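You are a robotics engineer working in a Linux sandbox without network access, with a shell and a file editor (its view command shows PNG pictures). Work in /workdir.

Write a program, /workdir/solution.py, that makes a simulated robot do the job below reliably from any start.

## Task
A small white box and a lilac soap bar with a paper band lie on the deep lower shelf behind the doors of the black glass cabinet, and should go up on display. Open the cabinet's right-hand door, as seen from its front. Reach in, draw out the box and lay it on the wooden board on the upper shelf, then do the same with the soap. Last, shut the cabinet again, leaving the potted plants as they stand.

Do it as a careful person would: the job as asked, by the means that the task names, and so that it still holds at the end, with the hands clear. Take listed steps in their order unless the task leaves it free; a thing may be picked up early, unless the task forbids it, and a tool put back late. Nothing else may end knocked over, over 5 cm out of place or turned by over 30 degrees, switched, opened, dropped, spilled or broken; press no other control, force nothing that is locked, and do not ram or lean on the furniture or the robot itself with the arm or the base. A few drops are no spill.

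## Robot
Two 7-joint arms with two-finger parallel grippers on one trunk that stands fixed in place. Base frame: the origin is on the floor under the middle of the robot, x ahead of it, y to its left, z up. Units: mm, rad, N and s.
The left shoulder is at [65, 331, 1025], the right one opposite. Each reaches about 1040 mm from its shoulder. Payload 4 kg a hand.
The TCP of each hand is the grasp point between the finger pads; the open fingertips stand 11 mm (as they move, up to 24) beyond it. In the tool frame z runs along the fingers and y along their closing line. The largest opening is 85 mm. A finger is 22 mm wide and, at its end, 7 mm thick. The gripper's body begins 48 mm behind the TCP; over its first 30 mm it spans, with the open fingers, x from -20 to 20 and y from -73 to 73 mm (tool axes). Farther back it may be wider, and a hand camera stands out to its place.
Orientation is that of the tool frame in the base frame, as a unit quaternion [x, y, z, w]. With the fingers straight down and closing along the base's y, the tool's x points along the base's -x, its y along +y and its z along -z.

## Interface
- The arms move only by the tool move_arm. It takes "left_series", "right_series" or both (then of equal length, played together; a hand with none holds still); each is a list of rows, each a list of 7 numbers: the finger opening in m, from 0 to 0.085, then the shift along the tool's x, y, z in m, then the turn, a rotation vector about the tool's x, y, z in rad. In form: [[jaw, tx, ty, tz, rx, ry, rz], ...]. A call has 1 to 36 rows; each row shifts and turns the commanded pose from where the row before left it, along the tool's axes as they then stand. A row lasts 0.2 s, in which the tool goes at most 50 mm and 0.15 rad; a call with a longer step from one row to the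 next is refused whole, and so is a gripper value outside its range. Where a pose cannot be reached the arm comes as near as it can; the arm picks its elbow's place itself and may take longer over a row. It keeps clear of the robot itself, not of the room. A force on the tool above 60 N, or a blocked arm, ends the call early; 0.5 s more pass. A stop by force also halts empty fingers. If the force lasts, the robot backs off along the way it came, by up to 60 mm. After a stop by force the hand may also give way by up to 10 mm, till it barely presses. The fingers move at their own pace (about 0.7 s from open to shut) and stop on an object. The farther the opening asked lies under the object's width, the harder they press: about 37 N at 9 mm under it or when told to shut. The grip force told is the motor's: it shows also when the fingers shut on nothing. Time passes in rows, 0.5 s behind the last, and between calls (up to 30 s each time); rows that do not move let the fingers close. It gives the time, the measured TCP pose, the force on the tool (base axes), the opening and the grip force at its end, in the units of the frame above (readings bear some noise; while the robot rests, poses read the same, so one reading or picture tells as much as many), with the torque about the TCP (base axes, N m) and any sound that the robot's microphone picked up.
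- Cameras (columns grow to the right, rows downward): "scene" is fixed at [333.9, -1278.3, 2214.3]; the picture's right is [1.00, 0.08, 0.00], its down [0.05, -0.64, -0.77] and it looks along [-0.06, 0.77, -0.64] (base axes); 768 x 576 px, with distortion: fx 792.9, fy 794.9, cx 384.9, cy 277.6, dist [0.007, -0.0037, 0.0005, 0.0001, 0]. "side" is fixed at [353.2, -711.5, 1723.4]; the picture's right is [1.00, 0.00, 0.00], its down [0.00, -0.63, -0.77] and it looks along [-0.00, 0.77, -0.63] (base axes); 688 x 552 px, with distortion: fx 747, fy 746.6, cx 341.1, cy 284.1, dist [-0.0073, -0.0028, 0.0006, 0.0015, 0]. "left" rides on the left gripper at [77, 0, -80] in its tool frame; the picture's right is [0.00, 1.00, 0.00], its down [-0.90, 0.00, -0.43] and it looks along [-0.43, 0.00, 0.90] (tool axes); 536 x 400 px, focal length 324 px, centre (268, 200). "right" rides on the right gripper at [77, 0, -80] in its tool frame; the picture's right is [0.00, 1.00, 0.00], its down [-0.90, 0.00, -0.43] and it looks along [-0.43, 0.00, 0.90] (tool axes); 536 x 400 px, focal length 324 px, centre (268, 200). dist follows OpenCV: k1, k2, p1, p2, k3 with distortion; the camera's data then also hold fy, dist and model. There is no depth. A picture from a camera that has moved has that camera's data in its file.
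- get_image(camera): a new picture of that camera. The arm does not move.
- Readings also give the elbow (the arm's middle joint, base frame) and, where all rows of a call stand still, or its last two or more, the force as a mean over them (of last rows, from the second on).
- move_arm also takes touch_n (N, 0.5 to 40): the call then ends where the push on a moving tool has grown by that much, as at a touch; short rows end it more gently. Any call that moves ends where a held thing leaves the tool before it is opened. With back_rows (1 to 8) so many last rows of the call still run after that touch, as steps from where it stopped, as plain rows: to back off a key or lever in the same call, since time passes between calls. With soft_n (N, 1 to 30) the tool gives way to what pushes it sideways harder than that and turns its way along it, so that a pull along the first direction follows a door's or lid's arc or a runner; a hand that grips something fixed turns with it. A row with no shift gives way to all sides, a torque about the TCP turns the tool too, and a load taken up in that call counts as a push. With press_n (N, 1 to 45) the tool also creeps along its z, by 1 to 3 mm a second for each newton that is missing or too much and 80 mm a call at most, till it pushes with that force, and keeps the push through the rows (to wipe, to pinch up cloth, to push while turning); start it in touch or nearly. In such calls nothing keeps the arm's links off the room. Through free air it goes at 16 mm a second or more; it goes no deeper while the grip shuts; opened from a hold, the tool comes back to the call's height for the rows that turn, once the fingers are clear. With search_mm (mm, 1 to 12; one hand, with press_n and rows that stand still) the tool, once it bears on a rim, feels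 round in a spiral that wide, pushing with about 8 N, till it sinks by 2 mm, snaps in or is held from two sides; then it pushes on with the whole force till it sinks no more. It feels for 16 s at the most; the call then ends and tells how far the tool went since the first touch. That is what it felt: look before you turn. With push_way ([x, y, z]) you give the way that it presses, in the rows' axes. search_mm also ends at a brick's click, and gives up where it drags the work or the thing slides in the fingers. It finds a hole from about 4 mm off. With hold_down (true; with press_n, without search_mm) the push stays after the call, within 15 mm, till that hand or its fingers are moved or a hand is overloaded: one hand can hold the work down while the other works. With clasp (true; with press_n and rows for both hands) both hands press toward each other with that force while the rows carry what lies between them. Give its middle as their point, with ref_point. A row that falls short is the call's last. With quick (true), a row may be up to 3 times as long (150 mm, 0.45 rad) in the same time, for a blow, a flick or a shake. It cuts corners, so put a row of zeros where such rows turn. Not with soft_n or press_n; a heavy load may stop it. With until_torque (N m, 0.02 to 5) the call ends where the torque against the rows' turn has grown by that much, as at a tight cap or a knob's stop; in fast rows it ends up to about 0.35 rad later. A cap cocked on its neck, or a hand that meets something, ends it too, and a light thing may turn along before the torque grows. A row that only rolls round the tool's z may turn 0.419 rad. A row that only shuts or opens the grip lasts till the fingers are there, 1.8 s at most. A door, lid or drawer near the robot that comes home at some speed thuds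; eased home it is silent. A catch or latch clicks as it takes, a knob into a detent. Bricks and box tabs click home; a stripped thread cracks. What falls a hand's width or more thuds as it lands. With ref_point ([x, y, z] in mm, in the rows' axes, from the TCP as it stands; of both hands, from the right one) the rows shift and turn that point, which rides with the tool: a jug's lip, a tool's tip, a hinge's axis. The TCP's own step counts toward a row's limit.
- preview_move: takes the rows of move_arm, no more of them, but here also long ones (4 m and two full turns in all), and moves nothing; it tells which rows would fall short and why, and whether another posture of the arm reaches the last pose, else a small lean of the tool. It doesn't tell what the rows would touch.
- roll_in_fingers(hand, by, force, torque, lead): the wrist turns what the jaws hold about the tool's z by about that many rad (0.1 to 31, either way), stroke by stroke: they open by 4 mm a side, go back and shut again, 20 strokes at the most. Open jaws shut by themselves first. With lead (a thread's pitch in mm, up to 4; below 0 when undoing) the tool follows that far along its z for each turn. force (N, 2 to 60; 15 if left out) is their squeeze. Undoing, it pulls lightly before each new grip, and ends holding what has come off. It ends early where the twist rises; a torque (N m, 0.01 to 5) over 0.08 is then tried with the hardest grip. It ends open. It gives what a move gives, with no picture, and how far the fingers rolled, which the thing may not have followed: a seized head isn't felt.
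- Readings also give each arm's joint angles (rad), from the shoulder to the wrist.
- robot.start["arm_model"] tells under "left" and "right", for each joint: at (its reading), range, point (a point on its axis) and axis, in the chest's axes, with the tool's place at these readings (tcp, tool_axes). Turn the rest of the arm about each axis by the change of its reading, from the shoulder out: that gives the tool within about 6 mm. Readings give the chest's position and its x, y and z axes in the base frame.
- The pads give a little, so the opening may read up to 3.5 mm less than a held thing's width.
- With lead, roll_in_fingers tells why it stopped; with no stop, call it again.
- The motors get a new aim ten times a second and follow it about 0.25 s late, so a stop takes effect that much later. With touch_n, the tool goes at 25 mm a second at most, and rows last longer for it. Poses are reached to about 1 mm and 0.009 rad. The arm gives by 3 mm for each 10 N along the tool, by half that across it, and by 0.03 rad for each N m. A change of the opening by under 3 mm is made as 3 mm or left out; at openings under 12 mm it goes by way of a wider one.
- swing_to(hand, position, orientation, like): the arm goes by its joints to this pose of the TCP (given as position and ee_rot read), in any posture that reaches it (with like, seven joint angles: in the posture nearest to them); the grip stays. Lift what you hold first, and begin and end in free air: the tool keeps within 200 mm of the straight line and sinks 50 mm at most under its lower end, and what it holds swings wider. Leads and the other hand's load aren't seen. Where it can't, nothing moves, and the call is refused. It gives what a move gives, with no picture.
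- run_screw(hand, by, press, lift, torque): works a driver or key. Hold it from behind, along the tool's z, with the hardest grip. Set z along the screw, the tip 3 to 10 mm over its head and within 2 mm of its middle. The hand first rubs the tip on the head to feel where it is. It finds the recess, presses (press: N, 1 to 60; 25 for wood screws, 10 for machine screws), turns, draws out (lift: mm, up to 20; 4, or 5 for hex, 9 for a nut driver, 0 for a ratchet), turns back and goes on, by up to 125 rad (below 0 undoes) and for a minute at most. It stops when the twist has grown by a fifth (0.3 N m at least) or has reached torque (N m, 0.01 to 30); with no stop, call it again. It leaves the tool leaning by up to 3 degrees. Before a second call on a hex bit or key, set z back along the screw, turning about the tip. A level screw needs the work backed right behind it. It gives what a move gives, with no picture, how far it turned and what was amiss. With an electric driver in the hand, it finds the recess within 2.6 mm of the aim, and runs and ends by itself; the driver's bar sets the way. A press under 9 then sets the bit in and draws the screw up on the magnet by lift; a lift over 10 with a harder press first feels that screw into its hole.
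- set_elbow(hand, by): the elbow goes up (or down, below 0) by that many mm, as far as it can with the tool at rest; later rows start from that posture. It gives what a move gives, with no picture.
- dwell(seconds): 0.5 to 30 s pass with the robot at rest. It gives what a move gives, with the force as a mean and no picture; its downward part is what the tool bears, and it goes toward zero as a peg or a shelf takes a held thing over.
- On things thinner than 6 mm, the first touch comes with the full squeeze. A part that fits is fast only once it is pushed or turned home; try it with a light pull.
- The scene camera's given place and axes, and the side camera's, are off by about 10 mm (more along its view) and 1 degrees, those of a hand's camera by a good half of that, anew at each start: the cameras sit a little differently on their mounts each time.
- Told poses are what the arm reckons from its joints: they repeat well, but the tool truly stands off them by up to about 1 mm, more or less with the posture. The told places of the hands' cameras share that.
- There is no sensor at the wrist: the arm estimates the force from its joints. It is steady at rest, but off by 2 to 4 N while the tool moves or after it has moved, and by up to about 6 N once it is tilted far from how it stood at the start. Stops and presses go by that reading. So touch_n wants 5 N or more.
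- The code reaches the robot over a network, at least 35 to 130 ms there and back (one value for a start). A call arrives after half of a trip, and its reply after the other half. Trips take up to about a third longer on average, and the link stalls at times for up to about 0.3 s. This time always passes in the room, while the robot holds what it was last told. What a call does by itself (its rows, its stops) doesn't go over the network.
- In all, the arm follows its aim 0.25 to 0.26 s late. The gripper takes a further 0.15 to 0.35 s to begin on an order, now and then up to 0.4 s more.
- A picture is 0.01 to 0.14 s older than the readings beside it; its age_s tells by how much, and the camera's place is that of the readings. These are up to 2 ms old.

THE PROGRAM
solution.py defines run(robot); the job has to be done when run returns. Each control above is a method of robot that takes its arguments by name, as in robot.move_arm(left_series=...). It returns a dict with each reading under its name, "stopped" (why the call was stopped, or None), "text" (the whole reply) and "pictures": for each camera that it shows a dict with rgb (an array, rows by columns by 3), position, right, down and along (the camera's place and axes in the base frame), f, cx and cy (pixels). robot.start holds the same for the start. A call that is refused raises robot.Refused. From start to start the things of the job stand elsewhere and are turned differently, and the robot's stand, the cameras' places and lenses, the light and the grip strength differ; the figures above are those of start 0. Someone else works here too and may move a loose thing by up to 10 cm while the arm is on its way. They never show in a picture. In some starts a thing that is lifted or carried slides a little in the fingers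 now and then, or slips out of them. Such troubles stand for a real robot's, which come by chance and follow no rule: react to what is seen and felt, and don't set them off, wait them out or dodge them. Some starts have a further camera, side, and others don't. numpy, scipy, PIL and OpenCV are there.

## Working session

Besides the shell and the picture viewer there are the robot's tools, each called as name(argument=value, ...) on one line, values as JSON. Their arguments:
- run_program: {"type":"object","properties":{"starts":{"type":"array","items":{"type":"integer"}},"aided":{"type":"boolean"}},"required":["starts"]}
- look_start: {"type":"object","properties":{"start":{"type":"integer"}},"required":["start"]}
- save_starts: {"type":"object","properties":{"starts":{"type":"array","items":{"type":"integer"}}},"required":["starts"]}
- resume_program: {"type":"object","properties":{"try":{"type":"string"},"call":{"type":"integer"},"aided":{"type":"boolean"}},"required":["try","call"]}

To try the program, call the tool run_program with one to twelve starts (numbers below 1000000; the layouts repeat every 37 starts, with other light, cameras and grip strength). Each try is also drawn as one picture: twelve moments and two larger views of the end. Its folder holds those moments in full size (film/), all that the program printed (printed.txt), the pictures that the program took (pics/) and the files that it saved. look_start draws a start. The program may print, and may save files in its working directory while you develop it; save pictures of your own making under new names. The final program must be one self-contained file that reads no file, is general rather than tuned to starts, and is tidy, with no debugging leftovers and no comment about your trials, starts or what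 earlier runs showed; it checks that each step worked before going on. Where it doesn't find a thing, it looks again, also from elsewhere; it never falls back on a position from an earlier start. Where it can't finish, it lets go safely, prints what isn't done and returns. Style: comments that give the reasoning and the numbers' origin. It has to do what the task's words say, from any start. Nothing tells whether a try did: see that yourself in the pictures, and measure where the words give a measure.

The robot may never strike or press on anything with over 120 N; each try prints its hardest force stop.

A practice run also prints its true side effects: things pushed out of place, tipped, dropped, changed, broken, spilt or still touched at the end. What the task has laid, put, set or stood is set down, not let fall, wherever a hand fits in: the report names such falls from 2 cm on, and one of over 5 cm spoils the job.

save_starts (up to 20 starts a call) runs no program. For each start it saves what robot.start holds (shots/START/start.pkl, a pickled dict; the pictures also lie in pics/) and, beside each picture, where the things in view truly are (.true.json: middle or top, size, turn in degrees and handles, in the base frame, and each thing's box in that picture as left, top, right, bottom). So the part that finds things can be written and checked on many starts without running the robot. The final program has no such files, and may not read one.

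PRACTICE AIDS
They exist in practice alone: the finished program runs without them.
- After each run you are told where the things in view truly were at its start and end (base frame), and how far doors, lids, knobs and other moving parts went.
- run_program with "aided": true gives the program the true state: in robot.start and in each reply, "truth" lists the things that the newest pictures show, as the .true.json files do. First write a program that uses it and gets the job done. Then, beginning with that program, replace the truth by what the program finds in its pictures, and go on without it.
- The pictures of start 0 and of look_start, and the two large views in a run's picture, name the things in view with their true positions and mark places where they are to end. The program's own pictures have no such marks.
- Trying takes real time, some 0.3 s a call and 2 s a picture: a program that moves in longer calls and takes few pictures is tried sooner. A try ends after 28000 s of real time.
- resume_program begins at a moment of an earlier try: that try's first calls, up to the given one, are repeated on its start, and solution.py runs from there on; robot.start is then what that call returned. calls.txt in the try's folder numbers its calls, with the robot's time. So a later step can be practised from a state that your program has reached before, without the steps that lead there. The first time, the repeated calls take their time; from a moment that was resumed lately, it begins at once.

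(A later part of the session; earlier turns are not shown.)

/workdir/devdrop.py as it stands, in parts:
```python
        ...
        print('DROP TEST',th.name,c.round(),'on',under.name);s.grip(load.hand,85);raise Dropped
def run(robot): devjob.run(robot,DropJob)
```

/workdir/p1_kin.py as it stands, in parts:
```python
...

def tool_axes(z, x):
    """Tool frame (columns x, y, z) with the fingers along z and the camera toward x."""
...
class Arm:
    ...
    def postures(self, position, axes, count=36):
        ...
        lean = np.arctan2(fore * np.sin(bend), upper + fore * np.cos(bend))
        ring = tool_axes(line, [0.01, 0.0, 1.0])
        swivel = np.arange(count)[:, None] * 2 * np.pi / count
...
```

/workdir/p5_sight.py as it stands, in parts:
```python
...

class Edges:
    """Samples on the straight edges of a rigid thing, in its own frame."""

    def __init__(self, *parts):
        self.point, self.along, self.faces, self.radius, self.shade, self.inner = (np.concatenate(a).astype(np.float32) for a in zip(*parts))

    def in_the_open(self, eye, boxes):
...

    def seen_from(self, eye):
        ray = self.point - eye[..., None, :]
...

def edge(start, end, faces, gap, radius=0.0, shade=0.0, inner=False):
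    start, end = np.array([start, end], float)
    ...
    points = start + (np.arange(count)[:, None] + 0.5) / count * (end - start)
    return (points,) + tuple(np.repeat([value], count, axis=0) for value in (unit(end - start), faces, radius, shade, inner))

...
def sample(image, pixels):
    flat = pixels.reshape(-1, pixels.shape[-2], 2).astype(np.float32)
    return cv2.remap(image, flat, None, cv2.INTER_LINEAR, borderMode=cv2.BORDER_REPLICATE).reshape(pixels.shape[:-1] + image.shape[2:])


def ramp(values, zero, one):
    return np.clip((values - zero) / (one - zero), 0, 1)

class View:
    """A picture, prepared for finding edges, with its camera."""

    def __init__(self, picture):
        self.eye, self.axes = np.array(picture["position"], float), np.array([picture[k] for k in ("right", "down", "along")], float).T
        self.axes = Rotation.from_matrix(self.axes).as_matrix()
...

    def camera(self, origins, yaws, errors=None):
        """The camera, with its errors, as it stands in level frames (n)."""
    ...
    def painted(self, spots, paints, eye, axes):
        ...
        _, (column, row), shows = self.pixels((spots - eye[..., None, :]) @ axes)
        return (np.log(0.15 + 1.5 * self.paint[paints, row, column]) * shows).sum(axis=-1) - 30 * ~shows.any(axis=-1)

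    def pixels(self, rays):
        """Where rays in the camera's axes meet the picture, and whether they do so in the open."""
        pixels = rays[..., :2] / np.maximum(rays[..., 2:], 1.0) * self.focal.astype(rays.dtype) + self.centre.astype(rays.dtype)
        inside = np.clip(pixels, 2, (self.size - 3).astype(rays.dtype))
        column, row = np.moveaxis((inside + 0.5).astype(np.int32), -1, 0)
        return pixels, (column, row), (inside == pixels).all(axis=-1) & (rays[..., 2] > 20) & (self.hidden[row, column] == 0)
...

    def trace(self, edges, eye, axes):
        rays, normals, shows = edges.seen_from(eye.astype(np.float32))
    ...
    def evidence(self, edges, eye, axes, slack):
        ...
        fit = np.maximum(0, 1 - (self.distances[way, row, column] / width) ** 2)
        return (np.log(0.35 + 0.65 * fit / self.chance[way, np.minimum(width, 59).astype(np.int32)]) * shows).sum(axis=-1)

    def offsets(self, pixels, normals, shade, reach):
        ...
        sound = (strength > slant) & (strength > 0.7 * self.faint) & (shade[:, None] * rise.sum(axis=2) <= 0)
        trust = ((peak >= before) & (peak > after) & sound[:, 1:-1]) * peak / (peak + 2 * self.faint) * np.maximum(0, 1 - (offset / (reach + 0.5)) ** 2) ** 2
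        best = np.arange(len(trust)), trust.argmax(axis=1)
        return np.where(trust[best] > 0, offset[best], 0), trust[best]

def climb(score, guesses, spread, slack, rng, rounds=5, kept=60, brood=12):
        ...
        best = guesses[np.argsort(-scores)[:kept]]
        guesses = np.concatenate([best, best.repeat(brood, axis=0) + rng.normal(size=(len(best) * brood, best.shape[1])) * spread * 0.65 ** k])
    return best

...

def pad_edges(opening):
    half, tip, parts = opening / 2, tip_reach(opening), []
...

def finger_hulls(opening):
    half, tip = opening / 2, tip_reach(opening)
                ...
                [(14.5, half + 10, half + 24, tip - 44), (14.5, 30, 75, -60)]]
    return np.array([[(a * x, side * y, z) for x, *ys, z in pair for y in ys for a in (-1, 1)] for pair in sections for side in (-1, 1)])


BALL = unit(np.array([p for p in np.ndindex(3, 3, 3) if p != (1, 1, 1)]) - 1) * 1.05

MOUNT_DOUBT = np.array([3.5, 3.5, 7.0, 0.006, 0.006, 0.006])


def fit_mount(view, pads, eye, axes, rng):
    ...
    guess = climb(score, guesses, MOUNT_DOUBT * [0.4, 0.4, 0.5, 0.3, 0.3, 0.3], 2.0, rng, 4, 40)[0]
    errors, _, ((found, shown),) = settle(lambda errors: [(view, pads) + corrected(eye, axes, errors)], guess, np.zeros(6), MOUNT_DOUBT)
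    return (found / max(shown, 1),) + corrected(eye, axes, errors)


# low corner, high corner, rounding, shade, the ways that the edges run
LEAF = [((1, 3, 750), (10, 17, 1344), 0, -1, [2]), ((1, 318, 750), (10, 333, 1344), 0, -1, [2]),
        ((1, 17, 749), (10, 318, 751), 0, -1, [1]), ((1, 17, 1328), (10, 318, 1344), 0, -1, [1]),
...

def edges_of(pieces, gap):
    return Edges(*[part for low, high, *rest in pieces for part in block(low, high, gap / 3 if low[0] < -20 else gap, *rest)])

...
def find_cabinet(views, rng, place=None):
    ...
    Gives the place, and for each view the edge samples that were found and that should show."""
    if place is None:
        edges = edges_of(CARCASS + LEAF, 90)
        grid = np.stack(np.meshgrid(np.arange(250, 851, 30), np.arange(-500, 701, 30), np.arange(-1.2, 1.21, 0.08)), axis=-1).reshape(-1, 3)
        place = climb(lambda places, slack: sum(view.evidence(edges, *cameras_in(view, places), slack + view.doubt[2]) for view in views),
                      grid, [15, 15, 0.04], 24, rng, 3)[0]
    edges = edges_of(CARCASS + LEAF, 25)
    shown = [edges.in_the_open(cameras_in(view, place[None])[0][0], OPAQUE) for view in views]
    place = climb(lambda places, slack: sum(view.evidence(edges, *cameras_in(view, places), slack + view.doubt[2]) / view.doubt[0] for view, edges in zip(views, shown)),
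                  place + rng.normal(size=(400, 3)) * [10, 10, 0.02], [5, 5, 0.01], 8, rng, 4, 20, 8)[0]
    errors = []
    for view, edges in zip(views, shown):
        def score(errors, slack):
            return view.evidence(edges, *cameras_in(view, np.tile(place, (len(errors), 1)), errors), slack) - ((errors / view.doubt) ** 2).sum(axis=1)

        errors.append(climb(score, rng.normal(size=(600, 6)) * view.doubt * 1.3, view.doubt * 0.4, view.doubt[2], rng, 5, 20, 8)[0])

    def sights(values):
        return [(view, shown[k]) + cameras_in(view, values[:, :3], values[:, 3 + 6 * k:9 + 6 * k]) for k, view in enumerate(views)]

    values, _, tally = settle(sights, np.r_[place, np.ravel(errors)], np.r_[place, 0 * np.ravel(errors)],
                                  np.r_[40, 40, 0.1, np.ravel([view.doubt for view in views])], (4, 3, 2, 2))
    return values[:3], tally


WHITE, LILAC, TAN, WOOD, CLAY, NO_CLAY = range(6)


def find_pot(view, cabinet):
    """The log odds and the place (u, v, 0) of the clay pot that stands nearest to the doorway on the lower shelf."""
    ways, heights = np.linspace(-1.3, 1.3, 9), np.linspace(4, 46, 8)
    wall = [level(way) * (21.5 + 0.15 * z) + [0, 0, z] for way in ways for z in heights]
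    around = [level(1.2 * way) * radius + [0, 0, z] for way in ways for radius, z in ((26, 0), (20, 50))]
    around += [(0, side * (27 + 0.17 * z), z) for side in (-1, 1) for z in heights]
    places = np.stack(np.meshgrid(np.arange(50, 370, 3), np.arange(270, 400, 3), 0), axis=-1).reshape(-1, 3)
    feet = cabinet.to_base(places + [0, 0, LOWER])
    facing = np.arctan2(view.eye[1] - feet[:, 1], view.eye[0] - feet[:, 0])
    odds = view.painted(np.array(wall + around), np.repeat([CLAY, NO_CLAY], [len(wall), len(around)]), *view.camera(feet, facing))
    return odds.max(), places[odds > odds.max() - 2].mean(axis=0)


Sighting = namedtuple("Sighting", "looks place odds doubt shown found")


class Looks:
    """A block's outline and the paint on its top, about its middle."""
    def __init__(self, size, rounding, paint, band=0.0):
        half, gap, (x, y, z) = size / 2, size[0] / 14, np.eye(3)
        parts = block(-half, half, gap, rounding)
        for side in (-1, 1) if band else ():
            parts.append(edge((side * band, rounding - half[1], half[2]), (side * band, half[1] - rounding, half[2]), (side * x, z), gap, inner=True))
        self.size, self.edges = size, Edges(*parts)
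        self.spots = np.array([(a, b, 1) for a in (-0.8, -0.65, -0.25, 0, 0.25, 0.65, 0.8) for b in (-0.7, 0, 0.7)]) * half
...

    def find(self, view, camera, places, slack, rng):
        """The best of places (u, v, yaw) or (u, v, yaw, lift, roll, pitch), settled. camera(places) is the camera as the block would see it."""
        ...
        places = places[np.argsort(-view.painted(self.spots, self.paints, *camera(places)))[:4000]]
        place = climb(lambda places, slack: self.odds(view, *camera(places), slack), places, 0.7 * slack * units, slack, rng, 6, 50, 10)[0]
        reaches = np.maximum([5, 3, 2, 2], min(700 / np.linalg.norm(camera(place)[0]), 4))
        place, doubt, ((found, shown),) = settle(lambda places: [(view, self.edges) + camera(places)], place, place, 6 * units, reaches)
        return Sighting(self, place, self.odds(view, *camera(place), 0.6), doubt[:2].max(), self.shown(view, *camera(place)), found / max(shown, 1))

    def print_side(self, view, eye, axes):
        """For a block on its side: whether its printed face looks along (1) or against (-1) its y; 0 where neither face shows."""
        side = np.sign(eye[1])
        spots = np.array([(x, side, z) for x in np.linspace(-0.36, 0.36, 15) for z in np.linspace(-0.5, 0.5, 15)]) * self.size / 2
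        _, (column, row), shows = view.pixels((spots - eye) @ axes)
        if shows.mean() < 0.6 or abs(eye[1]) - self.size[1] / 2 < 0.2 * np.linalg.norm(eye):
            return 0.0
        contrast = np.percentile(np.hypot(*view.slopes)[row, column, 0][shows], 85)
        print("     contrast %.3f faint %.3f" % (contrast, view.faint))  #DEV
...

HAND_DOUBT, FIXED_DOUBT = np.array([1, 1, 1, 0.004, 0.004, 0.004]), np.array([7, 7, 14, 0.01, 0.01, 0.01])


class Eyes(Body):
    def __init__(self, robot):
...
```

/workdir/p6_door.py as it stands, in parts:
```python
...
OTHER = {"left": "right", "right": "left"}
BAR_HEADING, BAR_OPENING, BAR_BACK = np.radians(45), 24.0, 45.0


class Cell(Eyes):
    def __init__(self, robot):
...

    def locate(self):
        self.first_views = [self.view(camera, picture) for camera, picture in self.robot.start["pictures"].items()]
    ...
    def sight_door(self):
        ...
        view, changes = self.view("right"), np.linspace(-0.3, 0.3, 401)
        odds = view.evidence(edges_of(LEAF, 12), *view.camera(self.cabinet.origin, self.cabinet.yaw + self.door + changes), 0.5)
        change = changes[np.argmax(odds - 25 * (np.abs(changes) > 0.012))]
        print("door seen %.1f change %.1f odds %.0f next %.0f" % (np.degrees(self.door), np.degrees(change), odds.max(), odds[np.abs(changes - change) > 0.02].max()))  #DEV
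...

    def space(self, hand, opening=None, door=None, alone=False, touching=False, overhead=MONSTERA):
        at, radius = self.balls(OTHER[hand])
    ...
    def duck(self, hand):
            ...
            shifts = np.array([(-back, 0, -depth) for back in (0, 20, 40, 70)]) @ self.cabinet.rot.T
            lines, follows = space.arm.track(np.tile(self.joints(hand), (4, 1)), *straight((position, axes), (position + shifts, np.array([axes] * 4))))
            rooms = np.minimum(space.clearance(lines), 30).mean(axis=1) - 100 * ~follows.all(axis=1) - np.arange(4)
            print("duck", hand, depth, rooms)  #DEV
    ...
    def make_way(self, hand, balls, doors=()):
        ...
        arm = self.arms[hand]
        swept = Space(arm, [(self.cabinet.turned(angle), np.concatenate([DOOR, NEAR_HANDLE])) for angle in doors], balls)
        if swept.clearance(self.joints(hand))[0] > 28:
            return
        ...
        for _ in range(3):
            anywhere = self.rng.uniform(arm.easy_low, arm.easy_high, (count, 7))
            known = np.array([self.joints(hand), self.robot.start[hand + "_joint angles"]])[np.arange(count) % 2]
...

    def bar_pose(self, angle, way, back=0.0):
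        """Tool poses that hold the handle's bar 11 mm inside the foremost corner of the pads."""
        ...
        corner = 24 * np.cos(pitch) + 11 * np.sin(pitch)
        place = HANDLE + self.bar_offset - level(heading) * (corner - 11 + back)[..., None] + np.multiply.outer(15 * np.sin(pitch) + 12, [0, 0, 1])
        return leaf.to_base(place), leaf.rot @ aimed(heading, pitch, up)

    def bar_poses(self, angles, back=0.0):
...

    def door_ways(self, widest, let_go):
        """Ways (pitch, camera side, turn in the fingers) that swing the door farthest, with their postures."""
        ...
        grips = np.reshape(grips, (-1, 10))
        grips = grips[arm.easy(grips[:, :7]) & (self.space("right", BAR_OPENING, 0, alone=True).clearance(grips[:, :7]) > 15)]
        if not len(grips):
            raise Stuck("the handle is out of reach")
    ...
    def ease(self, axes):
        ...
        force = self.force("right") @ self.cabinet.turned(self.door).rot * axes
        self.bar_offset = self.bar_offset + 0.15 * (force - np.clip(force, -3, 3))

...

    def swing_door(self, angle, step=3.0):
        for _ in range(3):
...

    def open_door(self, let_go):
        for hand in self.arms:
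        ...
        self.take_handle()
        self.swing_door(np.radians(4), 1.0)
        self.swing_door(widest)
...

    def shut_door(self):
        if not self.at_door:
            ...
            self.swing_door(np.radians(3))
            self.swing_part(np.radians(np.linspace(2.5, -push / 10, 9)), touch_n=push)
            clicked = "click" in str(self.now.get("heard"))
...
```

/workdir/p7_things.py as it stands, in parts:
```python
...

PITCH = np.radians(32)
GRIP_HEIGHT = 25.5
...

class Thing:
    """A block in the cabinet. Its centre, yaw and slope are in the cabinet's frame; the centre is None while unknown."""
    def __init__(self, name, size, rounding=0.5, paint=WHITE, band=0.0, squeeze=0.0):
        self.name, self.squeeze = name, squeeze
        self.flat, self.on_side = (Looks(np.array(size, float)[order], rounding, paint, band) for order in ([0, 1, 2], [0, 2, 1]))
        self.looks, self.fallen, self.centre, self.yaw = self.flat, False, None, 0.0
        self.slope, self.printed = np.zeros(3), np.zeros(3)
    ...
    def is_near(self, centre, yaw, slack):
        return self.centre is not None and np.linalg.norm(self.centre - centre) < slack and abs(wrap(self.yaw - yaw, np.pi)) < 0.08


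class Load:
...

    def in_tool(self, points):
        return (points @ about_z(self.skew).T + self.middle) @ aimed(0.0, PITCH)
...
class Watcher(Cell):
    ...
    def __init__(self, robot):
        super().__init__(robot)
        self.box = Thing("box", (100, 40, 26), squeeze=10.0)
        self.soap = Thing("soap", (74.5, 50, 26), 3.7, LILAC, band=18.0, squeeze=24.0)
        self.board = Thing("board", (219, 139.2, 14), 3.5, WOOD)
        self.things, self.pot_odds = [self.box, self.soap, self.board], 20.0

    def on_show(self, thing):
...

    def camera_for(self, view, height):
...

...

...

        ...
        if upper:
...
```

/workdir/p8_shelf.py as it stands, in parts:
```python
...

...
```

```bash
cd /workdir; cat > tmp/e2.py <<'E'
from ed import *
f=F('p1_kin.py');f.sub('def tool_axes(z, x)','def axes_along(z, x)');f.sub('ring = tool_axes(','ring = axes_along(');f.doc('def axes_along(','A frame (columns x, y, z) along z, with its x toward the given one.');f.save()
f=F('p5_sight.py');f.head('Finding known shapes in pictures')
f.doc('class Edges:','Samples on the straight edges of a rigid thing, in its own frame.\nEach has its place, its direction, the normals of its two faces and a rounding. Its shade is 1 for a face lighter than what lies beyond, -1 for a darker one, else 0. Most edges count where they form the outline; an inner one counts wherever its second face shows.')
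f.sub('''        self.point, self.along, self.faces, self.radius, self.shade, self.inner = (np.concatenate(a).astype(np.float32) for a in zip(*parts))
''','''        columns = (np.concatenate(column).astype(np.float32) for column in zip(*parts))
        self.point, self.along, self.faces, self.radius, self.shade, self.inner = columns
''')
f.doc('    def seen_from(','Rays from eyes to the samples, the edges\' outward normals across the rays, and which samples count.')
f.doc('def edge(start','Samples about gap mm apart on one edge.')
f.sub('''    return (points,) + tuple(np.repeat([value], count, axis=0) for value in (unit(end - start), faces, radius, shade, inner))''','''    return (points,) + tuple(np.repeat([value], count, axis=0) for value in (unit(end - start), faces, radius, shade, inner))''')
f.sub('''    return cv2.remap(image, flat, None, cv2.INTER_LINEAR, borderMode=cv2.BORDER_REPLICATE).reshape(pixels.shape[:-1] + image.shape[2:])
''','''    values = cv2.remap(image, flat, None, cv2.INTER_LINEAR, borderMode=cv2.BORDER_REPLICATE)
    return values.reshape(pixels.shape[:-1] + image.shape[2:])
''')
f.sub("WHITE, LILAC, TAN, WOOD, CLAY, NO_CLAY = range(6)\n\n\n","")
f.sub('class View:\n','WHITE, LILAC, TAN, WOOD, CLAY, NO_CLAY = range(6)\n\n\nclass View:\n')
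a=f.t.index('        self.eye, self.axes = np.array(picture["position"]');b=f.t.index('    def camera(self, origins')
f.t=f.t[:a]+'''        self.eye = np.array(picture["position"], float)
        self.axes = Rotation.from_matrix(np.array([picture[k] for k in ("right", "down", "along")], float).T).as_matrix()
        self.focal = np.array([picture["f"], picture.get("fy", picture["f"])])
        self.centre = np.array([picture["cx"], picture["cy"]]) - 0.5
        rgb = np.ascontiguousarray(picture["rgb"], np.uint8)
        self.rgb = rgb  #DEV
        if "dist" in picture:
            matrix = np.vstack([np.c_[np.diag(self.focal), self.centre], [0, 0, 1]])
            rgb = cv2.undistort(rgb, matrix, np.array(picture["dist"], float))
        self.size, self.hidden = np.array(rgb.shape[1::-1]), np.zeros(rgb.shape[:2], np.uint8)

        # In logarithms, contrasts and hues don't depend on how bright the light is; the 16 tames the grain in the dark.
        tone = np.log(cv2.GaussianBlur(rgb.astype(np.float32), (0, 0), 0.8) + 16)
        self.slopes = [cv2.Sobel(tone, cv2.CV_32F, 1 - k, k, scale=1 / 8) for k in (0, 1)]
        strongest = np.argmax(np.hypot(*self.slopes), axis=2)[..., None]
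        dx, dy = (np.take_along_axis(slope, strongest, axis=2)[..., 0] for slope in self.slopes)
        # Most of a picture is plain, so the median slope is its grain; an edge has to have twice that.
        self.faint = max(0.014, 2.0 * float(np.median(np.hypot(dx, dy))))
        slopes = [(1000 * slope).astype(np.int16) for slope in (dx, dy)]
        blank = cv2.Canny(*slopes, 1000 * self.faint, 1800 * self.faint, L2gradient=True) == 0
        # For each of 12 directions: the distance to the nearest such edge, and how well a sample fits by mere chance.
        way = np.arctan2(dy, dx)
        masks = [blank | (np.abs(wrap(way - k * np.pi / 12, np.pi)) > 0.24) for k in range(12)]
        self.distances = np.array([cv2.distanceTransform(mask.astype(np.uint8), cv2.DIST_L2, 3) for mask in masks])
        some = np.minimum(self.distances[:, ::9, ::9], 99).reshape(12, 1, -1)
        self.chance = 0.05 + np.maximum(0, 1 - (some / np.arange(0.5, 60, dtype=np.float32)[:, None]) ** 2).mean(axis=2)

        # How much each pixel looks like each paint. The ramps run from grey to the things' own hues, wide enough for a
        # camera's colour cast. A channel above 5.52 (234 of 255) is nearly burnt out, and its hue says little.
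        red, green, blue = np.moveaxis(tone, 2, 0)
        warm, purple, glare = red - blue, red + blue - 2 * green, 0.7 * ramp(np.maximum(red, blue), 5.52, 5.58)
        white, tan = ramp(green, 4.5, 4.9) * ramp(warm, 0.3, 0.15) * ramp(purple, 0.16, 0.09), ramp(warm, 0.1, 0.25)
        lilac, clay = ramp(purple, 0.04, 0.11) * ramp(warm, 0.3, 0.15), ramp(red - green, 0.25, 0.42)
        self.paint = np.array([white, np.maximum(lilac, glare), np.maximum(tan, glare), np.maximum(tan, 0.3 * white),
                               clay, 1 - clay])

'''+f.t[b:]
f.note('        return (np.log(0.15 + 1.5','A matching spot speaks for the place by 1.65 to 1, another against it by 0.15 to 1.')
f.sub('''        pixels = rays[..., :2] / np.maximum(rays[..., 2:], 1.0) * self.focal.astype(rays.dtype) + self.centre.astype(rays.dtype)
        inside = np.clip(pixels, 2, (self.size - 3).astype(rays.dtype))
''','''        focal, centre, size = (values.astype(rays.dtype) for values in (self.focal, self.centre, self.size))
        pixels = rays[..., :2] / np.maximum(rays[..., 2:], 1.0) * focal + centre
        inside = np.clip(pixels, 2, size - 3)
''')
f.doc('    def trace(self','Where the samples fall in the picture: pixels, cells, normals, depths, and which of them show.')
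f.sub('''        return (np.log(0.35 + 0.65 * fit / self.chance[way, np.minimum(width, 59).astype(np.int32)]) * shows).sum(axis=-1)
''','''        # A third of a true outline may be missing for want of contrast.
        return (np.log(0.35 + 0.65 * fit / self.chance[way, np.minimum(width, 59).astype(np.int32)]) * shows).sum(axis=-1)
''')
f.sub('''        trust = ((peak >= before) & (peak > after) & sound[:, 1:-1]) * peak / (peak + 2 * self.faint) * np.maximum(0, 1 - (offset / (reach + 0.5)) ** 2) ** 2
''','''        trust = ((peak >= before) & (peak > after) & sound[:, 1:-1]) * peak / (peak + 2 * self.faint)
        trust = trust * np.maximum(0, 1 - (offset / (reach + 0.5)) ** 2) ** 2
''')
f.sub('''        guesses = np.concatenate([best, best.repeat(brood, axis=0) + rng.normal(size=(len(best) * brood, best.shape[1])) * spread * 0.65 ** k])
''','''        scatter = rng.normal(size=(len(best) * brood, best.shape[1])) * spread * 0.65 ** k
        guesses = np.concatenate([best, best.repeat(brood, axis=0) + scatter])
''')
f.doc('def pad_edges(','The edges of both finger pads as the hand\'s own camera sees them, in the tool frame. A pad is 37.5 mm long.')
f.doc('def finger_hulls(','Convex bodies that cover the fingers and their links, to blank them out of the hand\'s own picture.')
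f.sub('''    return np.array([[(a * x, side * y, z) for x, *ys, z in pair for y in ys for a in (-1, 1)] for pair in sections for side in (-1, 1)])
''','''    return np.array([[(a * x, side * y, z) for x, *ys, z in pair for y in ys for a in (-1, 1)]
                     for pair in sections for side in (-1, 1)])
''')
f.sub('''BALL = unit(np.array([p for p in np.ndindex(3, 3, 3) if p != (1, 1, 1)]) - 1) * 1.05

MOUNT_DOUBT = np.array([3.5, 3.5, 7.0, 0.006, 0.006, 0.006])
''','''# How far a camera may be off its given place, along and about its own axes: about 10 mm and 1 degree for a fixed one,
# and a good half of that on a hand. Once a hand's camera is fitted to its pads, the arm's own error is left.
FIXED_DOUBT = np.array([7, 7, 14, 0.01, 0.01, 0.01])
MOUNT_DOUBT = np.array([3.5, 3.5, 7.0, 0.006, 0.006, 0.006])
HAND_DOUBT = np.array([1, 1, 1, 0.004, 0.004, 0.004])
''')
f.sub('''HAND_DOUBT, FIXED_DOUBT = np.array([1, 1, 1, 0.004, 0.004, 0.004]), np.array([7, 7, 14, 0.01, 0.01, 0.01])
''','''BALL = unit(np.array([p for p in np.ndindex(3, 3, 3) if p != (1, 1, 1)]) - 1) * 1.05
''')
f.sub('''    errors, _, ((found, shown),) = settle(lambda errors: [(view, pads) + corrected(eye, axes, errors)], guess, np.zeros(6), MOUNT_DOUBT)
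''','''    errors, _, ((found, shown),) = settle(lambda errors: [(view, pads) + corrected(eye, axes, errors)],
                                          guess, np.zeros(6), MOUNT_DOUBT)
''')
f.sub('# low corner, high corner, rounding, shade, the ways that the edges run\n','''# What shows of the cabinet, measured on pictures of it: low corner, high corner, rounding, shade, and the ways that the
# edges run. A door leaf is a black frame with two upright bars and the handle; the carcass takes in the mirrored left
# door, the posts, the roof, the lower shelf, the tray, the sign and the pale walls.
''')
f.doc('def edges_of(','The handle, which alone stands 20 mm out, matters most and gets three times the samples.')
f.sub('''    return Edges(*[part for low, high, *rest in pieces for part in block(low, high, gap / 3 if low[0] < -20 else gap, *rest)])''','''    return Edges(*[part for low, high, *rest in pieces for part in block(low, high, gap / 3 if low[0] < -20 else gap, *rest)])''')
a=f.t.index('    if place is None:\n        edges = edges_of(CARCASS');b=f.t.index('def find_pot(')
f.t=f.t[:a]+'''    if place is None:
        # Every place from which a hand can reach the handle, with the front turned up to 70 degrees either way.
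        coarse = edges_of(CARCASS + LEAF, 90)

        def rough_odds(places, slack):
            return sum(view.evidence(coarse, *cameras_in(view, places), slack + view.doubt[2]) for view in views)

        places = grid(np.arange(250, 851, 30), np.arange(-500, 701, 30), np.arange(-1.2, 1.21, 0.08))
        place = climb(rough_odds, places, [15, 15, 0.04], 24, rng, 3)[0]
    fine = edges_of(CARCASS + LEAF, 25)
    shown = [fine.in_the_open(cameras_in(view, place[None])[0][0], OPAQUE) for view in views]

    def odds(places, slack):
        return sum(view.evidence(edges, *cameras_in(view, places), slack + view.doubt[2]) / view.doubt[0]
                   for view, edges in zip(views, shown))

    def camera_errors(view, edges):
        def score(errors, slack):
            cameras = cameras_in(view, np.tile(place, (len(errors), 1)), errors)
            return view.evidence(edges, *cameras, slack) - ((errors / view.doubt) ** 2).sum(axis=1)

        return climb(score, rng.normal(size=(600, 6)) * view.doubt * 1.3, view.doubt * 0.4, view.doubt[2], rng, 5, 20, 8)[0]

    def sights(values):
        return [(view, shown[k]) + cameras_in(view, values[:, :3], values[:, 3 + 6 * k:9 + 6 * k])
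                for k, view in enumerate(views)]

    # First the place, then each camera's own errors, then all of them together.
    place = climb(odds, place + rng.normal(size=(400, 3)) * [10, 10, 0.02], [5, 5, 0.01], 8, rng, 4, 20, 8)[0]
    errors = np.ravel([camera_errors(view, edges) for view, edges in zip(views, shown)])
    doubt = np.r_[40, 40, 0.1, np.ravel([view.doubt for view in views])]
    values, _, tally = settle(sights, np.r_[place, errors], np.r_[place, 0 * errors], doubt, (4, 3, 2, 2))
    return values[:3], tally


'''+f.t[b:]
f.sub('def ramp(values','def grid(*steps):\n    return np.stack(np.meshgrid(*steps), axis=-1).reshape(-1, len(steps))\n\n\ndef ramp(values')
f.sub('np.stack(np.meshgrid(np.arange(50, 370, 3), np.arange(270, 400, 3), 0), axis=-1).reshape(-1, 3)','grid(np.arange(50, 370, 3), np.arange(270, 400, 3), 0)')
f.note('    ways, heights = np.linspace(-1.3','The pot is a cone, 43 mm wide at its foot and 50 mm high: clay has to show on its near wall, and not round it.')
f.sub('''    odds = view.painted(np.array(wall + around), np.repeat([CLAY, NO_CLAY], [len(wall), len(around)]), *view.camera(feet, facing))
''','''    paints = np.repeat([CLAY, NO_CLAY], [len(wall), len(around)])
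    odds = view.painted(np.array(wall + around), paints, *view.camera(feet, facing))
''')
f.note('Sighting = namedtuple','doubt is the place\'s standard error; shown, the share of the outline in view; found, the share of that with an edge.')
f.doc('class Looks:','A block\'s outline and the paint on its top, about its middle. A tan paper band may reach so far to either side.')
f.sub('''            parts.append(edge((side * band, rounding - half[1], half[2]), (side * band, half[1] - rounding, half[2]), (side * x, z), gap, inner=True))
''','''            ends = [(side * band, way * (half[1] - rounding), half[2]) for way in (-1, 1)]
            parts.append(edge(*ends, (side * x, z), gap, inner=True))
''')
f.sub('(x, y, z) = size / 2, size[0] / 14','(x, _, z) = size / 2, size[0] / 14')
f.doc('    def find(self, view, camera','The sighting at the best of places (u, v, yaw) or (u, v, yaw, lift, roll, pitch).\ncamera(places) is the camera as the block would see it. Paint is quick to test, so it sifts the places first.')
f.sub('''        place = climb(lambda places, slack: self.odds(view, *camera(places), slack), places, 0.7 * slack * units, slack, rng, 6, 50, 10)[0]
''','''        place = climb(lambda places, slack: self.odds(view, *camera(places), slack),
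                      places, 0.7 * slack * units, slack, rng, 6, 50, 10)[0]
        # From close by, 2 mm make more than 2 pixels.
''')
f.sub('''        place, doubt, ((found, shown),) = settle(lambda places: [(view, self.edges) + camera(places)], place, place, 6 * units, reaches)
        return Sighting(self, place, self.odds(view, *camera(place), 0.6), doubt[:2].max(), self.shown(view, *camera(place)), found / max(shown, 1))
''','''        place, doubt, ((found, shown),) = settle(lambda places: [(view, self.edges) + camera(places)],
                                                 place, place, 6 * units, reaches)
        odds = self.odds(view, *camera(place), 0.6)
        return Sighting(self, place, odds, doubt[:2].max(), self.shown(view, *camera(place)), found / max(shown, 1))
''')
f.sub('''        spots = np.array([(x, side, z) for x in np.linspace(-0.36, 0.36, 15) for z in np.linspace(-0.5, 0.5, 15)]) * self.size / 2
''','''        spots = grid(np.linspace(-0.36, 0.36, 15), side, np.linspace(-0.5, 0.5, 15)) * self.size / 2
''')
f.note('        contrast = np.percentile','Letters fill about a sixth of the face\'s middle with edges; the underside is plain.')
f.doc('class Eyes(Body):','Takes pictures. A hand\'s camera is fitted to its own finger pads till four fifths of their edges are found.')
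f.save()

f=F('p6_door.py');f.head('The door')
f.sub('BAR_HEADING, BAR_OPENING, BAR_BACK = np.radians(45), 24.0, 45.0\n','''# The left door's handle stands only 24 mm beside the right one's. So the fingers come at 45 degrees from the right, open
# just 24 mm, over the last 45 mm in a straight line.
BAR_HEADING, BAR_OPENING, BAR_BACK = np.radians(45), 24.0, 45.0
''')
f.doc('class Cell(Eyes):','Knows where the cabinet stands and how far its door is open, and works the door with the right hand.')
f.doc('    def locate(self):','Find the cabinet. Where the hands\' cameras see too little of it, roll the hands either way and look again.')
f.sub('''        odds = view.evidence(edges_of(LEAF, 12), *view.camera(self.cabinet.origin, self.cabinet.yaw + self.door + changes), 0.5)
''','''        cameras = view.camera(self.cabinet.origin, self.cabinet.yaw + self.door + changes)
        odds = view.evidence(edges_of(LEAF, 12), *cameras, 0.5)
        # The angle at which the hand left the door stands unless another is clearly better. 0.012 rad are 4 mm at the handle.
''')
f.doc('    def space(self, hand','The room for an arm: alone, without the other arm but for its shoulder; touching, where the fingers are at work.')
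f.sub('''            lines, follows = space.arm.track(np.tile(self.joints(hand), (4, 1)), *straight((position, axes), (position + shifts, np.array([axes] * 4))))
''','''            ways_out = straight((position, axes), (position + shifts, np.array([axes] * 4)))
            lines, follows = space.arm.track(np.tile(self.joints(hand), (4, 1)), *ways_out)
''')
f.sub('''        swept = Space(arm, [(self.cabinet.turned(angle), np.concatenate([DOOR, NEAR_HANDLE])) for angle in doors], balls)
''','''        swept = Space(arm, [(self.cabinet.turned(angle), np.concatenate([DOOR, NEAR_HANDLE])) for angle in doors], balls)
''')
f.note('            anywhere = self.rng.uniform(arm.easy_low','Places to wait are drawn round the present posture and round the one that the arm began in.')
f.doc('    def bar_pose(','Tool poses that hold the handle\'s bar 11 mm inside the foremost corner of the pads, or so far back from it.\nThe bar is round, so it can turn in the fingers by a rate of the door\'s angle, which spares the wrist.')
f.sub('''        place = HANDLE + self.bar_offset - level(heading) * (corner - 11 + back)[..., None] + np.multiply.outer(15 * np.sin(pitch) + 12, [0, 0, 1])
''','''        place = HANDLE + self.bar_offset - level(heading) * (corner - 11 + back)[..., None]
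        place = place + np.multiply.outer(15 * np.sin(pitch) + 12, [0, 0, 1])
''')
f.doc('    def door_ways(','The widest angle to which the arm can swing the door, with its paths and ways (pitch, camera side, rate).\nMany ways are followed together, 5 degrees at a time. To let go at the end, the hand must be able to back off.')
f.sub('''        grips = grips[arm.easy(grips[:, :7]) & (self.space("right", BAR_OPENING, 0, alone=True).clearance(grips[:, :7]) > 15)]
''','''        space = self.space("right", BAR_OPENING, 0, alone=True)
        grips = grips[arm.easy(grips[:, :7]) & (space.clearance(grips[:, :7]) > 15)]
''')
f.note('        self.bar_offset = self.bar_offset + 0.15','The arm gives by 0.15 mm a newton across the tool; up to 3 N are the error of the force reading.')
f.doc('    def swing_door(','Swing to an angle, step degrees in a row. Where the door doesn\'t follow, find it again and take a new grip.')
f.doc('    def open_door(','Open to about a right angle; wider where the right arm is to let go and work past the door itself.')
f.note('        self.swing_door(np.radians(4), 1.0)','Slowly off the catch, then faster.')
f.doc('    def shut_door(','Ease the door home, harder each time that it isn\'t seen or heard to be shut, and take the hand away.')
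f.note('            self.swing_part(np.radians(np.linspace(2.5','Aim a little beyond the frame, since the arm gives; the touch ends the push.')
f.save()
E
cd tmp; python e2.py; grep -n "\.tone" ../*.py | cut -c1-80 | head
```

```text
p5_sight.py 374 130 """For a block on its side: whether its printed face looks a
../final.py:697:        self.tone = np.log(cv2.GaussianBlur(rgb.astype(np.float3
../final.py:699:        self.slopes = [cv2.Sobel(self.tone, cv2.CV_32F, 1 - k, k
../final.py:709:        red, green, blue = np.moveaxis(self.tone, 2, 0)
```

```bash
cd /workdir; cat > tmp/e3.py <<'E'
from ed import *
f=F('p7_things.py');f.head('The box, the soap and the board')
a=f.t.index('PITCH = np.radians(32)');b=f.t.index('class Thing:')
f.t=f.t[:a]+'''# The tool points down by 32 degrees: steep enough for the gripper's body to clear the shelf, flat enough for the wrist
# to pass under the glass. With the TCP 25.5 mm up, the fingertips' lower edges then end about 4 mm above the shelf.
PITCH, GRIP_HEIGHT = np.radians(32), 25.5
CORNERS = grid(*[(-0.5, 0.5)] * 3)
UNDERSIDE = grid(np.linspace(-0.5, 0.5, 9), np.linspace(-0.5, 0.5, 9), -0.5)
# Places (u, v, yaw) all over a shelf behind the right door.
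SHELF_PLACES = grid(np.arange(25, 400, 12), np.arange(15, 400, 12), np.arange(18) * np.pi / 18)


'''+f.t[b:]
f.doc('class Thing:','A block in the cabinet, and what is known of it, in the cabinet\'s frame.\nIts centre is None while unknown. slope is the way its top rises; printed, the way its printed face looks while it lies on its side. It counts as fallen from a slip till it has been laid flat again.')
f.sub('''        self.flat, self.on_side = (Looks(np.array(size, float)[order], rounding, paint, band) for order in ([0, 1, 2], [0, 2, 1]))
''','''        self.flat = Looks(np.array(size, float), rounding, paint, band)
        self.on_side = Looks(self.flat.size[[0, 2, 1]], rounding, paint, band)
''')
f.sub('''        return self.centre is not None and np.linalg.norm(self.centre - centre) < slack and abs(wrap(self.yaw - yaw, np.pi)) < 0.08
''','''        if self.centre is None:
            return False
        return np.linalg.norm(self.centre - centre) < slack and abs(wrap(self.yaw - yaw, np.pi)) < 0.08
''')
f.doc('    def in_tool(self','From the thing\'s own frame into the tool\'s.')
f.note('        self.box = Thing("box"','Sizes and roundings are measured on pictures. The box is a light carton that the full squeeze would crush: 10 N are many times its weight. The soap is solid, and heavier.')
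f.note('        self.things, self.pot_odds =','The pot\'s place is taken from its clearest picture, once a fifth of its spots or so speak for it.')
f.doc('    def on_show(self','Whether a thing was laid on the board and still lies there, with no corner more than 8 mm over its edge.')
f.sub('''            if (0.09 < tilt < 0.8 or fit[0].place[3] > 18) and fit[0].found > 0.84 and fit[0].odds - 100 * (not self.rests(thing, fit)) > max(weights) + 8:
                return fit
        return fits[np.argmax(weights)]
''','''            # On the board's edge, 14 mm high, even the box's length leans by 0.14 rad; on the other thing it may be level.
            if (0.09 < tilt < 0.8 or fit[0].place[3] > 18) and fit[0].found > 0.84 and weight(fit) > weight(best) + 8:
                return fit
        return best
''')
f.sub('''        weights = [fit[0].odds - 100 * (not self.rests(thing, fit)) for fit in fits]
        flat = [fit for fit in fits if fit[0].looks is thing.flat]
''','''        def weight(fit):
            return fit[0].odds - 100 * (not self.rests(thing, fit))

        best, flat = max(fits, key=weight), [fit for fit in fits if fit[0].looks is thing.flat]
''')
f.sub('''        gaps = np.min([other.distance(underside[:, None]) for other in self.things if other is not thing and other.centre is not None]
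                      + [underside[:, 2] - (UPPER if upper else LOWER)], axis=0)
''','''        gaps = [other.distance(underside[:, None]) for other in self.others(thing)]
        gaps = np.min(gaps + [underside[:, 2] - (UPPER if upper else LOWER)], axis=0)
        # A fit's height is good to about 6 mm. The points that are borne have to lie on both sides of the middle.
''')
f.sub('''    def camera_for(self''','''    def others(self, thing):
        return [other for other in self.things if other is not thing and other.centre is not None]

    def camera_for(self''')
f.sub('''        return self.likeliest(view, thing, [self.fit(view, looks, foot, SHELF_PLACES, 9.0) for looks in ways for foot in feet], thing.fallen)
''','''        fits = [self.fit(view, looks, foot, SHELF_PLACES, 9.0) for looks in ways for foot in feet]
        return self.likeliest(view, thing, fits, thing.fallen)
''')
f.note('        sure = best.odds > 40','Among so many places some clutter fits half-way, so a new place needs strong odds and most of its outline. To confirm the known place, weaker ones will do.')
f.sub('''            thing.slope = about_z(best.place[2]) @ [-best.place[5], best.place[4], 0.0] if len(best.place) > 3 else np.zeros(3)
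''','''            yaw, _, roll, pitch = np.r_[best.place[2:], 0, 0, 0][:4]
            thing.slope = about_z(yaw) @ [-pitch, roll, 0.0]
''')
f.sub('side * level(best.place[2] + np.pi / 2)','side * level(yaw + np.pi / 2)')
f.note('            view.hide([self.held.in_tool','The load is blanked out with some mm to spare, as it may have slid in the fingers.')
f.note('            hidden = view.hidden.copy()','What lies on the board hides a part of its outline.')
f.save()

f=F('p8_shelf.py');f.head('Strokes inside the cabinet')
f.note('LOWER_VIEWS = ','Places (u, v, z) for the tool, about 110 mm above a shelf, from which its camera sees that shelf\'s parts.')
f.sub('HOVER, LEEWAY = 32.0, 9.0\n','''# A load comes in 32 mm above its spot, so that it clears the board even when it has slid down in the fingers.
HOVER = 32.0
# The room that the hand keeps from the cabinet: the errors of the cabinet's fit and of the arm, twice over.
LEEWAY = 9.0
''')
f.doc('class Draws(dict):','Random choices, each an array with one row for a draw; they are thinned out together.')
f.doc('class Strokes(Watcher):','Draws the hand\'s strokes in the cabinet\'s frame at random, and weighs them.\nA cost is about 100 for a stroke that needs care; terms like 400 / room make tight places dear. The cheap tests come first, the arm\'s postures last.')
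f.note('        span = np.linalg.norm(at[..., -1','The wrist has to be 330 to 732 mm from the shoulder: the elbow at its tightest easy bend, and nearly straight.')
f.sub('''        for other in self.things:
            if other is not thing and other.centre is not None and other.top > foot + 5:
''','''        for other in self.others(thing):
            if other.top > foot + 5:
''')
f.doc('    def fitting(self','Keep the draws whose tool poses leave the hand its leeway, and charge them for the room that they lack.')
f.doc('    def grasps(self','Strokes that grip a thing where the draws put it: hover, come up to it, close in, lift.\nThe soap is short enough to go between the fingers crosswise, too. A small skew is taken out as the fingers shut. The grip is near the middle, which leaves the pads little to twist; the TCP stays a bit short of it, as the pads reach on.')
f.sub('''        d.opening = np.minimum(np.where(d.across, thing.size[0], thing.size[1]) + self.rng.uniform(12, 40, count), 85.0)
''','''        d.opening = np.minimum(np.where(d.across, thing.size[0], thing.size[1]) + self.rng.uniform(12, 40, count), 85.0)
''')
f.note('        d = d.keep(np.flatnonzero(np.abs(d.centre[:, 1] - 255','Only those whose wrist is anywhere near the doorway are worked out.')
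f.sub('''        d.grasp_at = np.stack([at + [0, 0, thing.size[2] - 4] - 45 * level(d.heading), at - 25 * axes[..., 2], at, at + [0, 0, 18 + 50 * np.linalg.norm(thing.slope)]], axis=1)
''','''        hover = at + [0, 0, thing.size[2] - 4] - 45 * level(d.heading)
        lifted = at + [0, 0, 18 + 50 * np.linalg.norm(thing.slope)]
        d.grasp_at = np.stack([hover, at - 25 * axes[..., 2], at, lifted], axis=1)
''')
f.sub('''        d.cost = d.cost + 2000 * d.skew ** 2 + 0.06 * (d.along + 10) ** 2 + 200 / np.clip(own, 1, 12) + 150 / np.clip(others, 1, 12)
''','''        d.cost = d.cost + 2000 * d.skew ** 2 + 0.06 * (d.along + 10) ** 2
        d.cost += 200 / np.clip(own, 1, 12) + 150 / np.clip(others, 1, 12)
''')
f.sub('''        d.drag_at = np.concatenate([at[:, :1] + [0, 0, 18] - 30 * level(d.first)[:, None], at[:, :1] + [0, 0, 9], at, at[:, -1:] + [0, 0, 14]], axis=1)
''','''        hover = at[:, :1] + [0, 0, 18] - 30 * level(d.first)[:, None]
        d.drag_at = np.concatenate([hover, at[:, :1] + [0, 0, 9], at, at[:, -1:] + [0, 0, 14]], axis=1)
''')
f.doc('    def pressing(self','Tool poses (n, poses) that press the fingertips\' lower edges 3 mm into spots.\nThe arm gives way, and that comes to about 5 N: the pads hold better than the shelf, and the carton bears it.')
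f.sub('''        d = Draws(offset=self.rng.triangular(-1, 0, 1, count) * (thing.size[0] / 2 - 13), pitch=self.rng.uniform(0.8, 1.35, count) * PITCH)
''','''        d = Draws(offset=self.rng.triangular(-1, 0, 1, count) * (thing.size[0] / 2 - 13))
        d.pitch = self.rng.uniform(0.8, 1.35, count) * PITCH
''')
f.sub('''        d.lever = np.minimum((spans / (np.abs(level(d.first - thing.yaw)[:, :2]) + 1e-6)).min(axis=1), 3.5 if thing.slope.any() else 32.0)
''','''        # On a sloping top only one tip would bear, so there the fingers stay shut.
        widest = 3.5 if thing.slope.any() else 32.0
        d.lever = np.minimum((spans / (np.abs(level(d.first - thing.yaw)[:, :2]) + 1e-6)).min(axis=1), widest)
''')
f.note('        most = 3.5e-4','Twisted on the spot, the tips slip. While the thing slides it turns easily: by 0.00035 rad for each mm of way and each mm of the tips\' lever.')
f.sub('''        d.cost = d.cost + 0.2 * length + 30 * np.abs(angles[:, -1]) + 100 / np.clip(rooms[:, 1:].min(axis=1), 2, 15) + 200 / np.clip(rooms[:, -1], 2, 30)
        borne = self.board.inset(centres) > 10 if thing.foot > BOARD_TOP - 2 and self.board.centre is not None else centres[..., 0].min(axis=1) > min(90, thing.centre[0] - 1)
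''','''        d.cost = d.cost + 0.2 * length + 30 * np.abs(angles[:, -1])
        d.cost += 100 / np.clip(rooms[:, 1:].min(axis=1), 2, 15) + 200 / np.clip(rooms[:, -1], 2, 30)
        # The thing's middle stays well inside the edge of what it lies on.
        if thing.foot > BOARD_TOP - 2 and self.board.centre is not None:
            borne = self.board.inset(centres) > 10
        else:
            borne = centres[..., 0].min(axis=1) > min(90, thing.centre[0] - 1)
''')
f.doc('    def topples(self','Strokes that press on a thing on its side, 9 mm from one long edge, and rock it over so that it lies print up.\nIt is past its balance at 0.58 rad (26 mm thick, 40 mm high) at the latest; the stroke goes on to 0.75.')
f.sub('''        d.spread, d.yaw, d.centre = 0 * d.spread, np.full(len(d.cost), thing.yaw), thing.centre + across * (thick + height) / 2
''','''        d.spread, d.yaw = 0 * d.spread, np.full(len(d.cost), thing.yaw)
        d.centre = thing.centre + across * (thick + height) / 2
''')
f.sub('''            plans.append(self.doable(hand, self.grasps(hand, thing, d.keep(np.tile(np.arange(len(d.cost)), 3)), 0.03), ["drag", "grasp"]))
''','''            plans.append(self.doable(hand, self.grasps(hand, thing, d.repeated(3), 0.03), ["drag", "grasp"]))
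''')
f.sub('''        d = self.best_spots(load, self.board)
        d = d.keep(np.tile(np.arange(len(d.cost)), 160))
''','''        d = self.best_spots(load, self.board).repeated(160)
''')
f.sub('''    def best(self, count):''','''    def repeated(self, times):
        return self.keep(np.tile(np.arange(len(self.cost)), times))

    def best(self, count):''')
f.sub('''                d.cost = d.cost + 600 * np.maximum(askew - 0.25, 0) + 1.2 * np.linalg.norm(d.centre[:, :2] - [140, 170], axis=1)
''','''                astray = np.linalg.norm(d.centre[:, :2] - DOORWAY, axis=1)
                d.cost = d.cost + 600 * np.maximum(askew - 0.25, 0) + 1.2 * astray
''')
f.sub('# A load comes in 32','# Just inside the middle of the doorway, where a thing is easiest to grip.\nDOORWAY = (140.0, 170.0)\n# A load comes in 32')
f.sub('np.r_[100, 170, thing.centre[2]]','np.r_[DOORWAY, thing.centre[2]]')
f.note('        if not plans[0] or plans[0][0] > 190','A drag with the grasp after it costs 190 at the least.')
f.sub('''        d.centre = base.centre + np.c_[self.rng.uniform(-1, 1, (count, 2)) * (base.size[:2] / 2 - 25), np.zeros(count)] @ about_z(base.yaw).T
''','''        offsets = np.c_[self.rng.uniform(-1, 1, (count, 2)) * (base.size[:2] / 2 - 25), np.zeros(count)]
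        d.centre = base.centre + offsets @ about_z(base.yaw).T
''')
f.note('        d = d.keep((inset > 2)','The board may stand out toward the door; the load has to end well behind the glass shelf\'s edge all the same.')
f.note('            spare = block_distance(lane','The soap and the open fingers beside it need 58 mm to either side of their lane.')
f.doc('    def carries(self','Strokes that carry a load from near a start on the lower shelf round the glass shelf\'s edge, and lay it on the board.\nOutside the cabinet a load that slips is lost to the floor, so the way out is kept short: 18 mm from the edge.')
f.note('        blend = np.array(','Eight knots, with their corners cut; side and heading pass from the start\'s over the edge\'s to the spot\'s. At 1133 mm the load clears a thing that is already on the board by 18 mm.')
f.sub('''        d.cost = d.cost + 12 * np.abs(np.diff(headings, prepend=heading)).sum(axis=1) + 0.04 * np.abs(np.diff(sides, prepend=start[1])).sum(axis=1)
        d.cost += 400 / np.clip(room, 1, 26)
''','''        d.cost = d.cost + 12 * np.abs(np.diff(headings, prepend=heading)).sum(axis=1)
        d.cost += 0.04 * np.abs(np.diff(sides, prepend=start[1])).sum(axis=1) + 400 / np.clip(room, 1, 26)
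''')
f.doc('    def better_hand(','The hand that reaches more poses deep on both shelves. In doubt the left one, as the right can then keep the door.')
f.sub('''        d = Draws(cost=np.zeros(300))
        d.at = self.rng.uniform((200, 80, 769), (330, 240, 769), (300, 3))[:, None]
        d.at[::2, 0, 2] = BOARD_TOP + 40
        d.axes = aimed(self.rng.uniform(-0.9, 0.7, (300, 1)), PITCH)
''','''        spots = self.rng.uniform((200, 80, LOWER + GRIP_HEIGHT), (330, 240, LOWER + GRIP_HEIGHT), (300, 3))
        spots[::2, 2] = BOARD_TOP + 40
        poses = list(zip(*self.in_base(spots, aimed(self.rng.uniform(-0.9, 0.7, 300), PITCH))))
''')
f.sub('''[arm.postures(at[0], axes[0], 12) for at, axes in zip(*self.in_base(d.at, d.axes))]''','''[arm.postures(at, axes, 12) for at, axes in poses]''')
f.sub('class Job(Strokes):\n','# '+'---- The job '.ljust(W-10,'-')+'\n\nclass Job(Strokes):\n')
f.doc('class Job(Strokes):','Looks, acts and looks again, till each thing lies on the board.')
f.note('        self.free_shelf = Thing','Where a load is put back if it finds no place on the board.')
f.sub('''        views = [UPPER_VIEWS] if thing is self.board else [UPPER_VIEWS, LOWER_VIEWS] if self.pose(hand)[0][2] > UPPER else [LOWER_VIEWS, UPPER_VIEWS]
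''','''        views = [UPPER_VIEWS, LOWER_VIEWS] if self.pose(hand)[0][2] > UPPER else [LOWER_VIEWS, UPPER_VIEWS]
        if thing is self.board:
            views = [UPPER_VIEWS]
''')
f.note('            self.grip(hand, self.jaw[hand] - max(3.2','The squeeze grows by 3.3 N or more a mm, up to its limit at 9 mm; a step under 3 mm may be left out.')
f.doc('    def approach(self','Go to a stroke\'s beginning and look again. Gives the stroke, fitted to what is seen now; None if the thing has moved.\nWhere it can, the arm takes a posture from which it can go on through one of the sequels.')
f.sub('''        if all(self.reach(self.space(hand), *self.in_base(*strokes), self.space(hand, touching=True), self.leeway - 3) is None for strokes in choices):
''','''        space, work = self.space(hand), self.space(hand, touching=True)
        if all(self.reach(space, *self.in_base(*strokes), work, self.leeway - 3) is None for strokes in choices):
''')
f.note('        swing = about_z(0.5','Both pictures tell the turn about equally well, so their mean is taken.')
f.doc('    def drag(self, hand','Slide or topple a thing, and see where it has got to. A touch above its top means that it isn\'t as it was seen.')
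f.doc('    def grasp(self, hand','Grip a thing and lift it; tells whether it is held. If not, let go, back off and look.')
f.sub('''        carries = self.carries(load, draw.grasp_at[-1], draw.heading) if thing.top < UPPER and self.board.centre is not None else None
''','''        going_up = thing.top < UPPER and self.board.centre is not None
        carries = self.carries(load, draw.grasp_at[-1], draw.heading) if going_up else None
''')
f.doc('    def pick(self','Get a thing into the fingers. Each stroke is planned from a new picture, and allows a little more skew.')
f.sub('''        d = self.carries(load, self.cabinet.from_base(self.pose(load.hand)[0]), self.heading(load.hand)) if carry else self.best_spots(load, base)
        positions, axes = self.in_base(d.at, d.axes)
        rooms = np.where(np.arange(-positions.shape[1], 0) < -4, 12.0, 6.0)
        k = self.reach(self.space(load.hand), positions, axes, self.space(load.hand, load.opening, touching=True), rooms, 18.0)
''','''        hand = load.hand
        here = self.cabinet.from_base(self.pose(hand)[0])
        d = self.carries(load, here, self.heading(hand)) if carry else self.best_spots(load, base)
        positions, axes = self.in_base(d.at, d.axes)
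        # The last four poses lay the load down, slowly, and so need less room.
        rooms = np.where(np.arange(-positions.shape[1], 0) < -4, 12.0, 6.0)
        k = self.reach(self.space(hand), positions, axes, self.space(hand, load.opening, touching=True), rooms, 18.0)
''')
f.sub('self.glide(load.hand, positions[k, 1:-3]','self.glide(hand, positions[k, 1:-3]')
f.doc('    def lay(self, load','Set the load down on a base, once a last picture shows the base unmoved and the spot free.')
f.sub('''            if not base.is_near(*seen, 10) or self.free_room(thing, base.top, outline(spot.centre, spot.yaw, thing.size)) < 1:
''','''            room = self.free_room(thing, base.top, outline(spot.centre, spot.yaw, thing.size))
            if not base.is_near(*seen, 10) or room < 1:
''')
f.note('            for _ in range(2):\n                if self.pose(hand)[0][2] > down','Down to the touch. One that comes over 6 mm early may be the drift of the force reading, or a corner of a load that hangs askew; a second push settles it.')
f.doc('    def lose_load(','After a slip: open the fingers, and look where the thing went.')
f.doc('    def put_on_show(','Pick a thing and lay it till it is seen on the board. One that fell there is taken up and laid properly.')
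f.note('        self.survey(hand, UPPER_VIEWS[0])\n        for thing','Either thing may have been moved since it was laid.')
f.doc('    def attempt(self','Do a step; whatever ends it early, the hands still have to let go and the door has to be shut.')
f.sub('''        except (Stuck, self.robot.Refused) as reason:
            print("Given up:", reason)
''','''        except Exception as reason:
            if not isinstance(reason, Stuck): import traceback; traceback.print_exc(file=__import__("sys").stdout)  #DEV
            print("Given up:", reason)
''')
f.sub('''def run(robot, kind=Job):
    job = kind(robot)
''','''def run(robot):
    job = Job(robot)
''')
f.sub("    return job\n","")
f.sub("isn't on the board\" for thing","isn't laid on the board\" for thing")
f.save()
E
cd tmp; python e3.py; cd ..; grep -n "def run" -A8 fake.py | head; grep -n "fake.run\|\.run(r" t_fake.py
```

```text
p8_shelf.py 271 130 knots = np.stack([np.transpose(depths), sides @ blend, np.tr
6:        with contextlib.redirect_stdout(sys.stdout if '-v' in sys.argv else buf): c=fake.run(r,fake.FakeJob)
```

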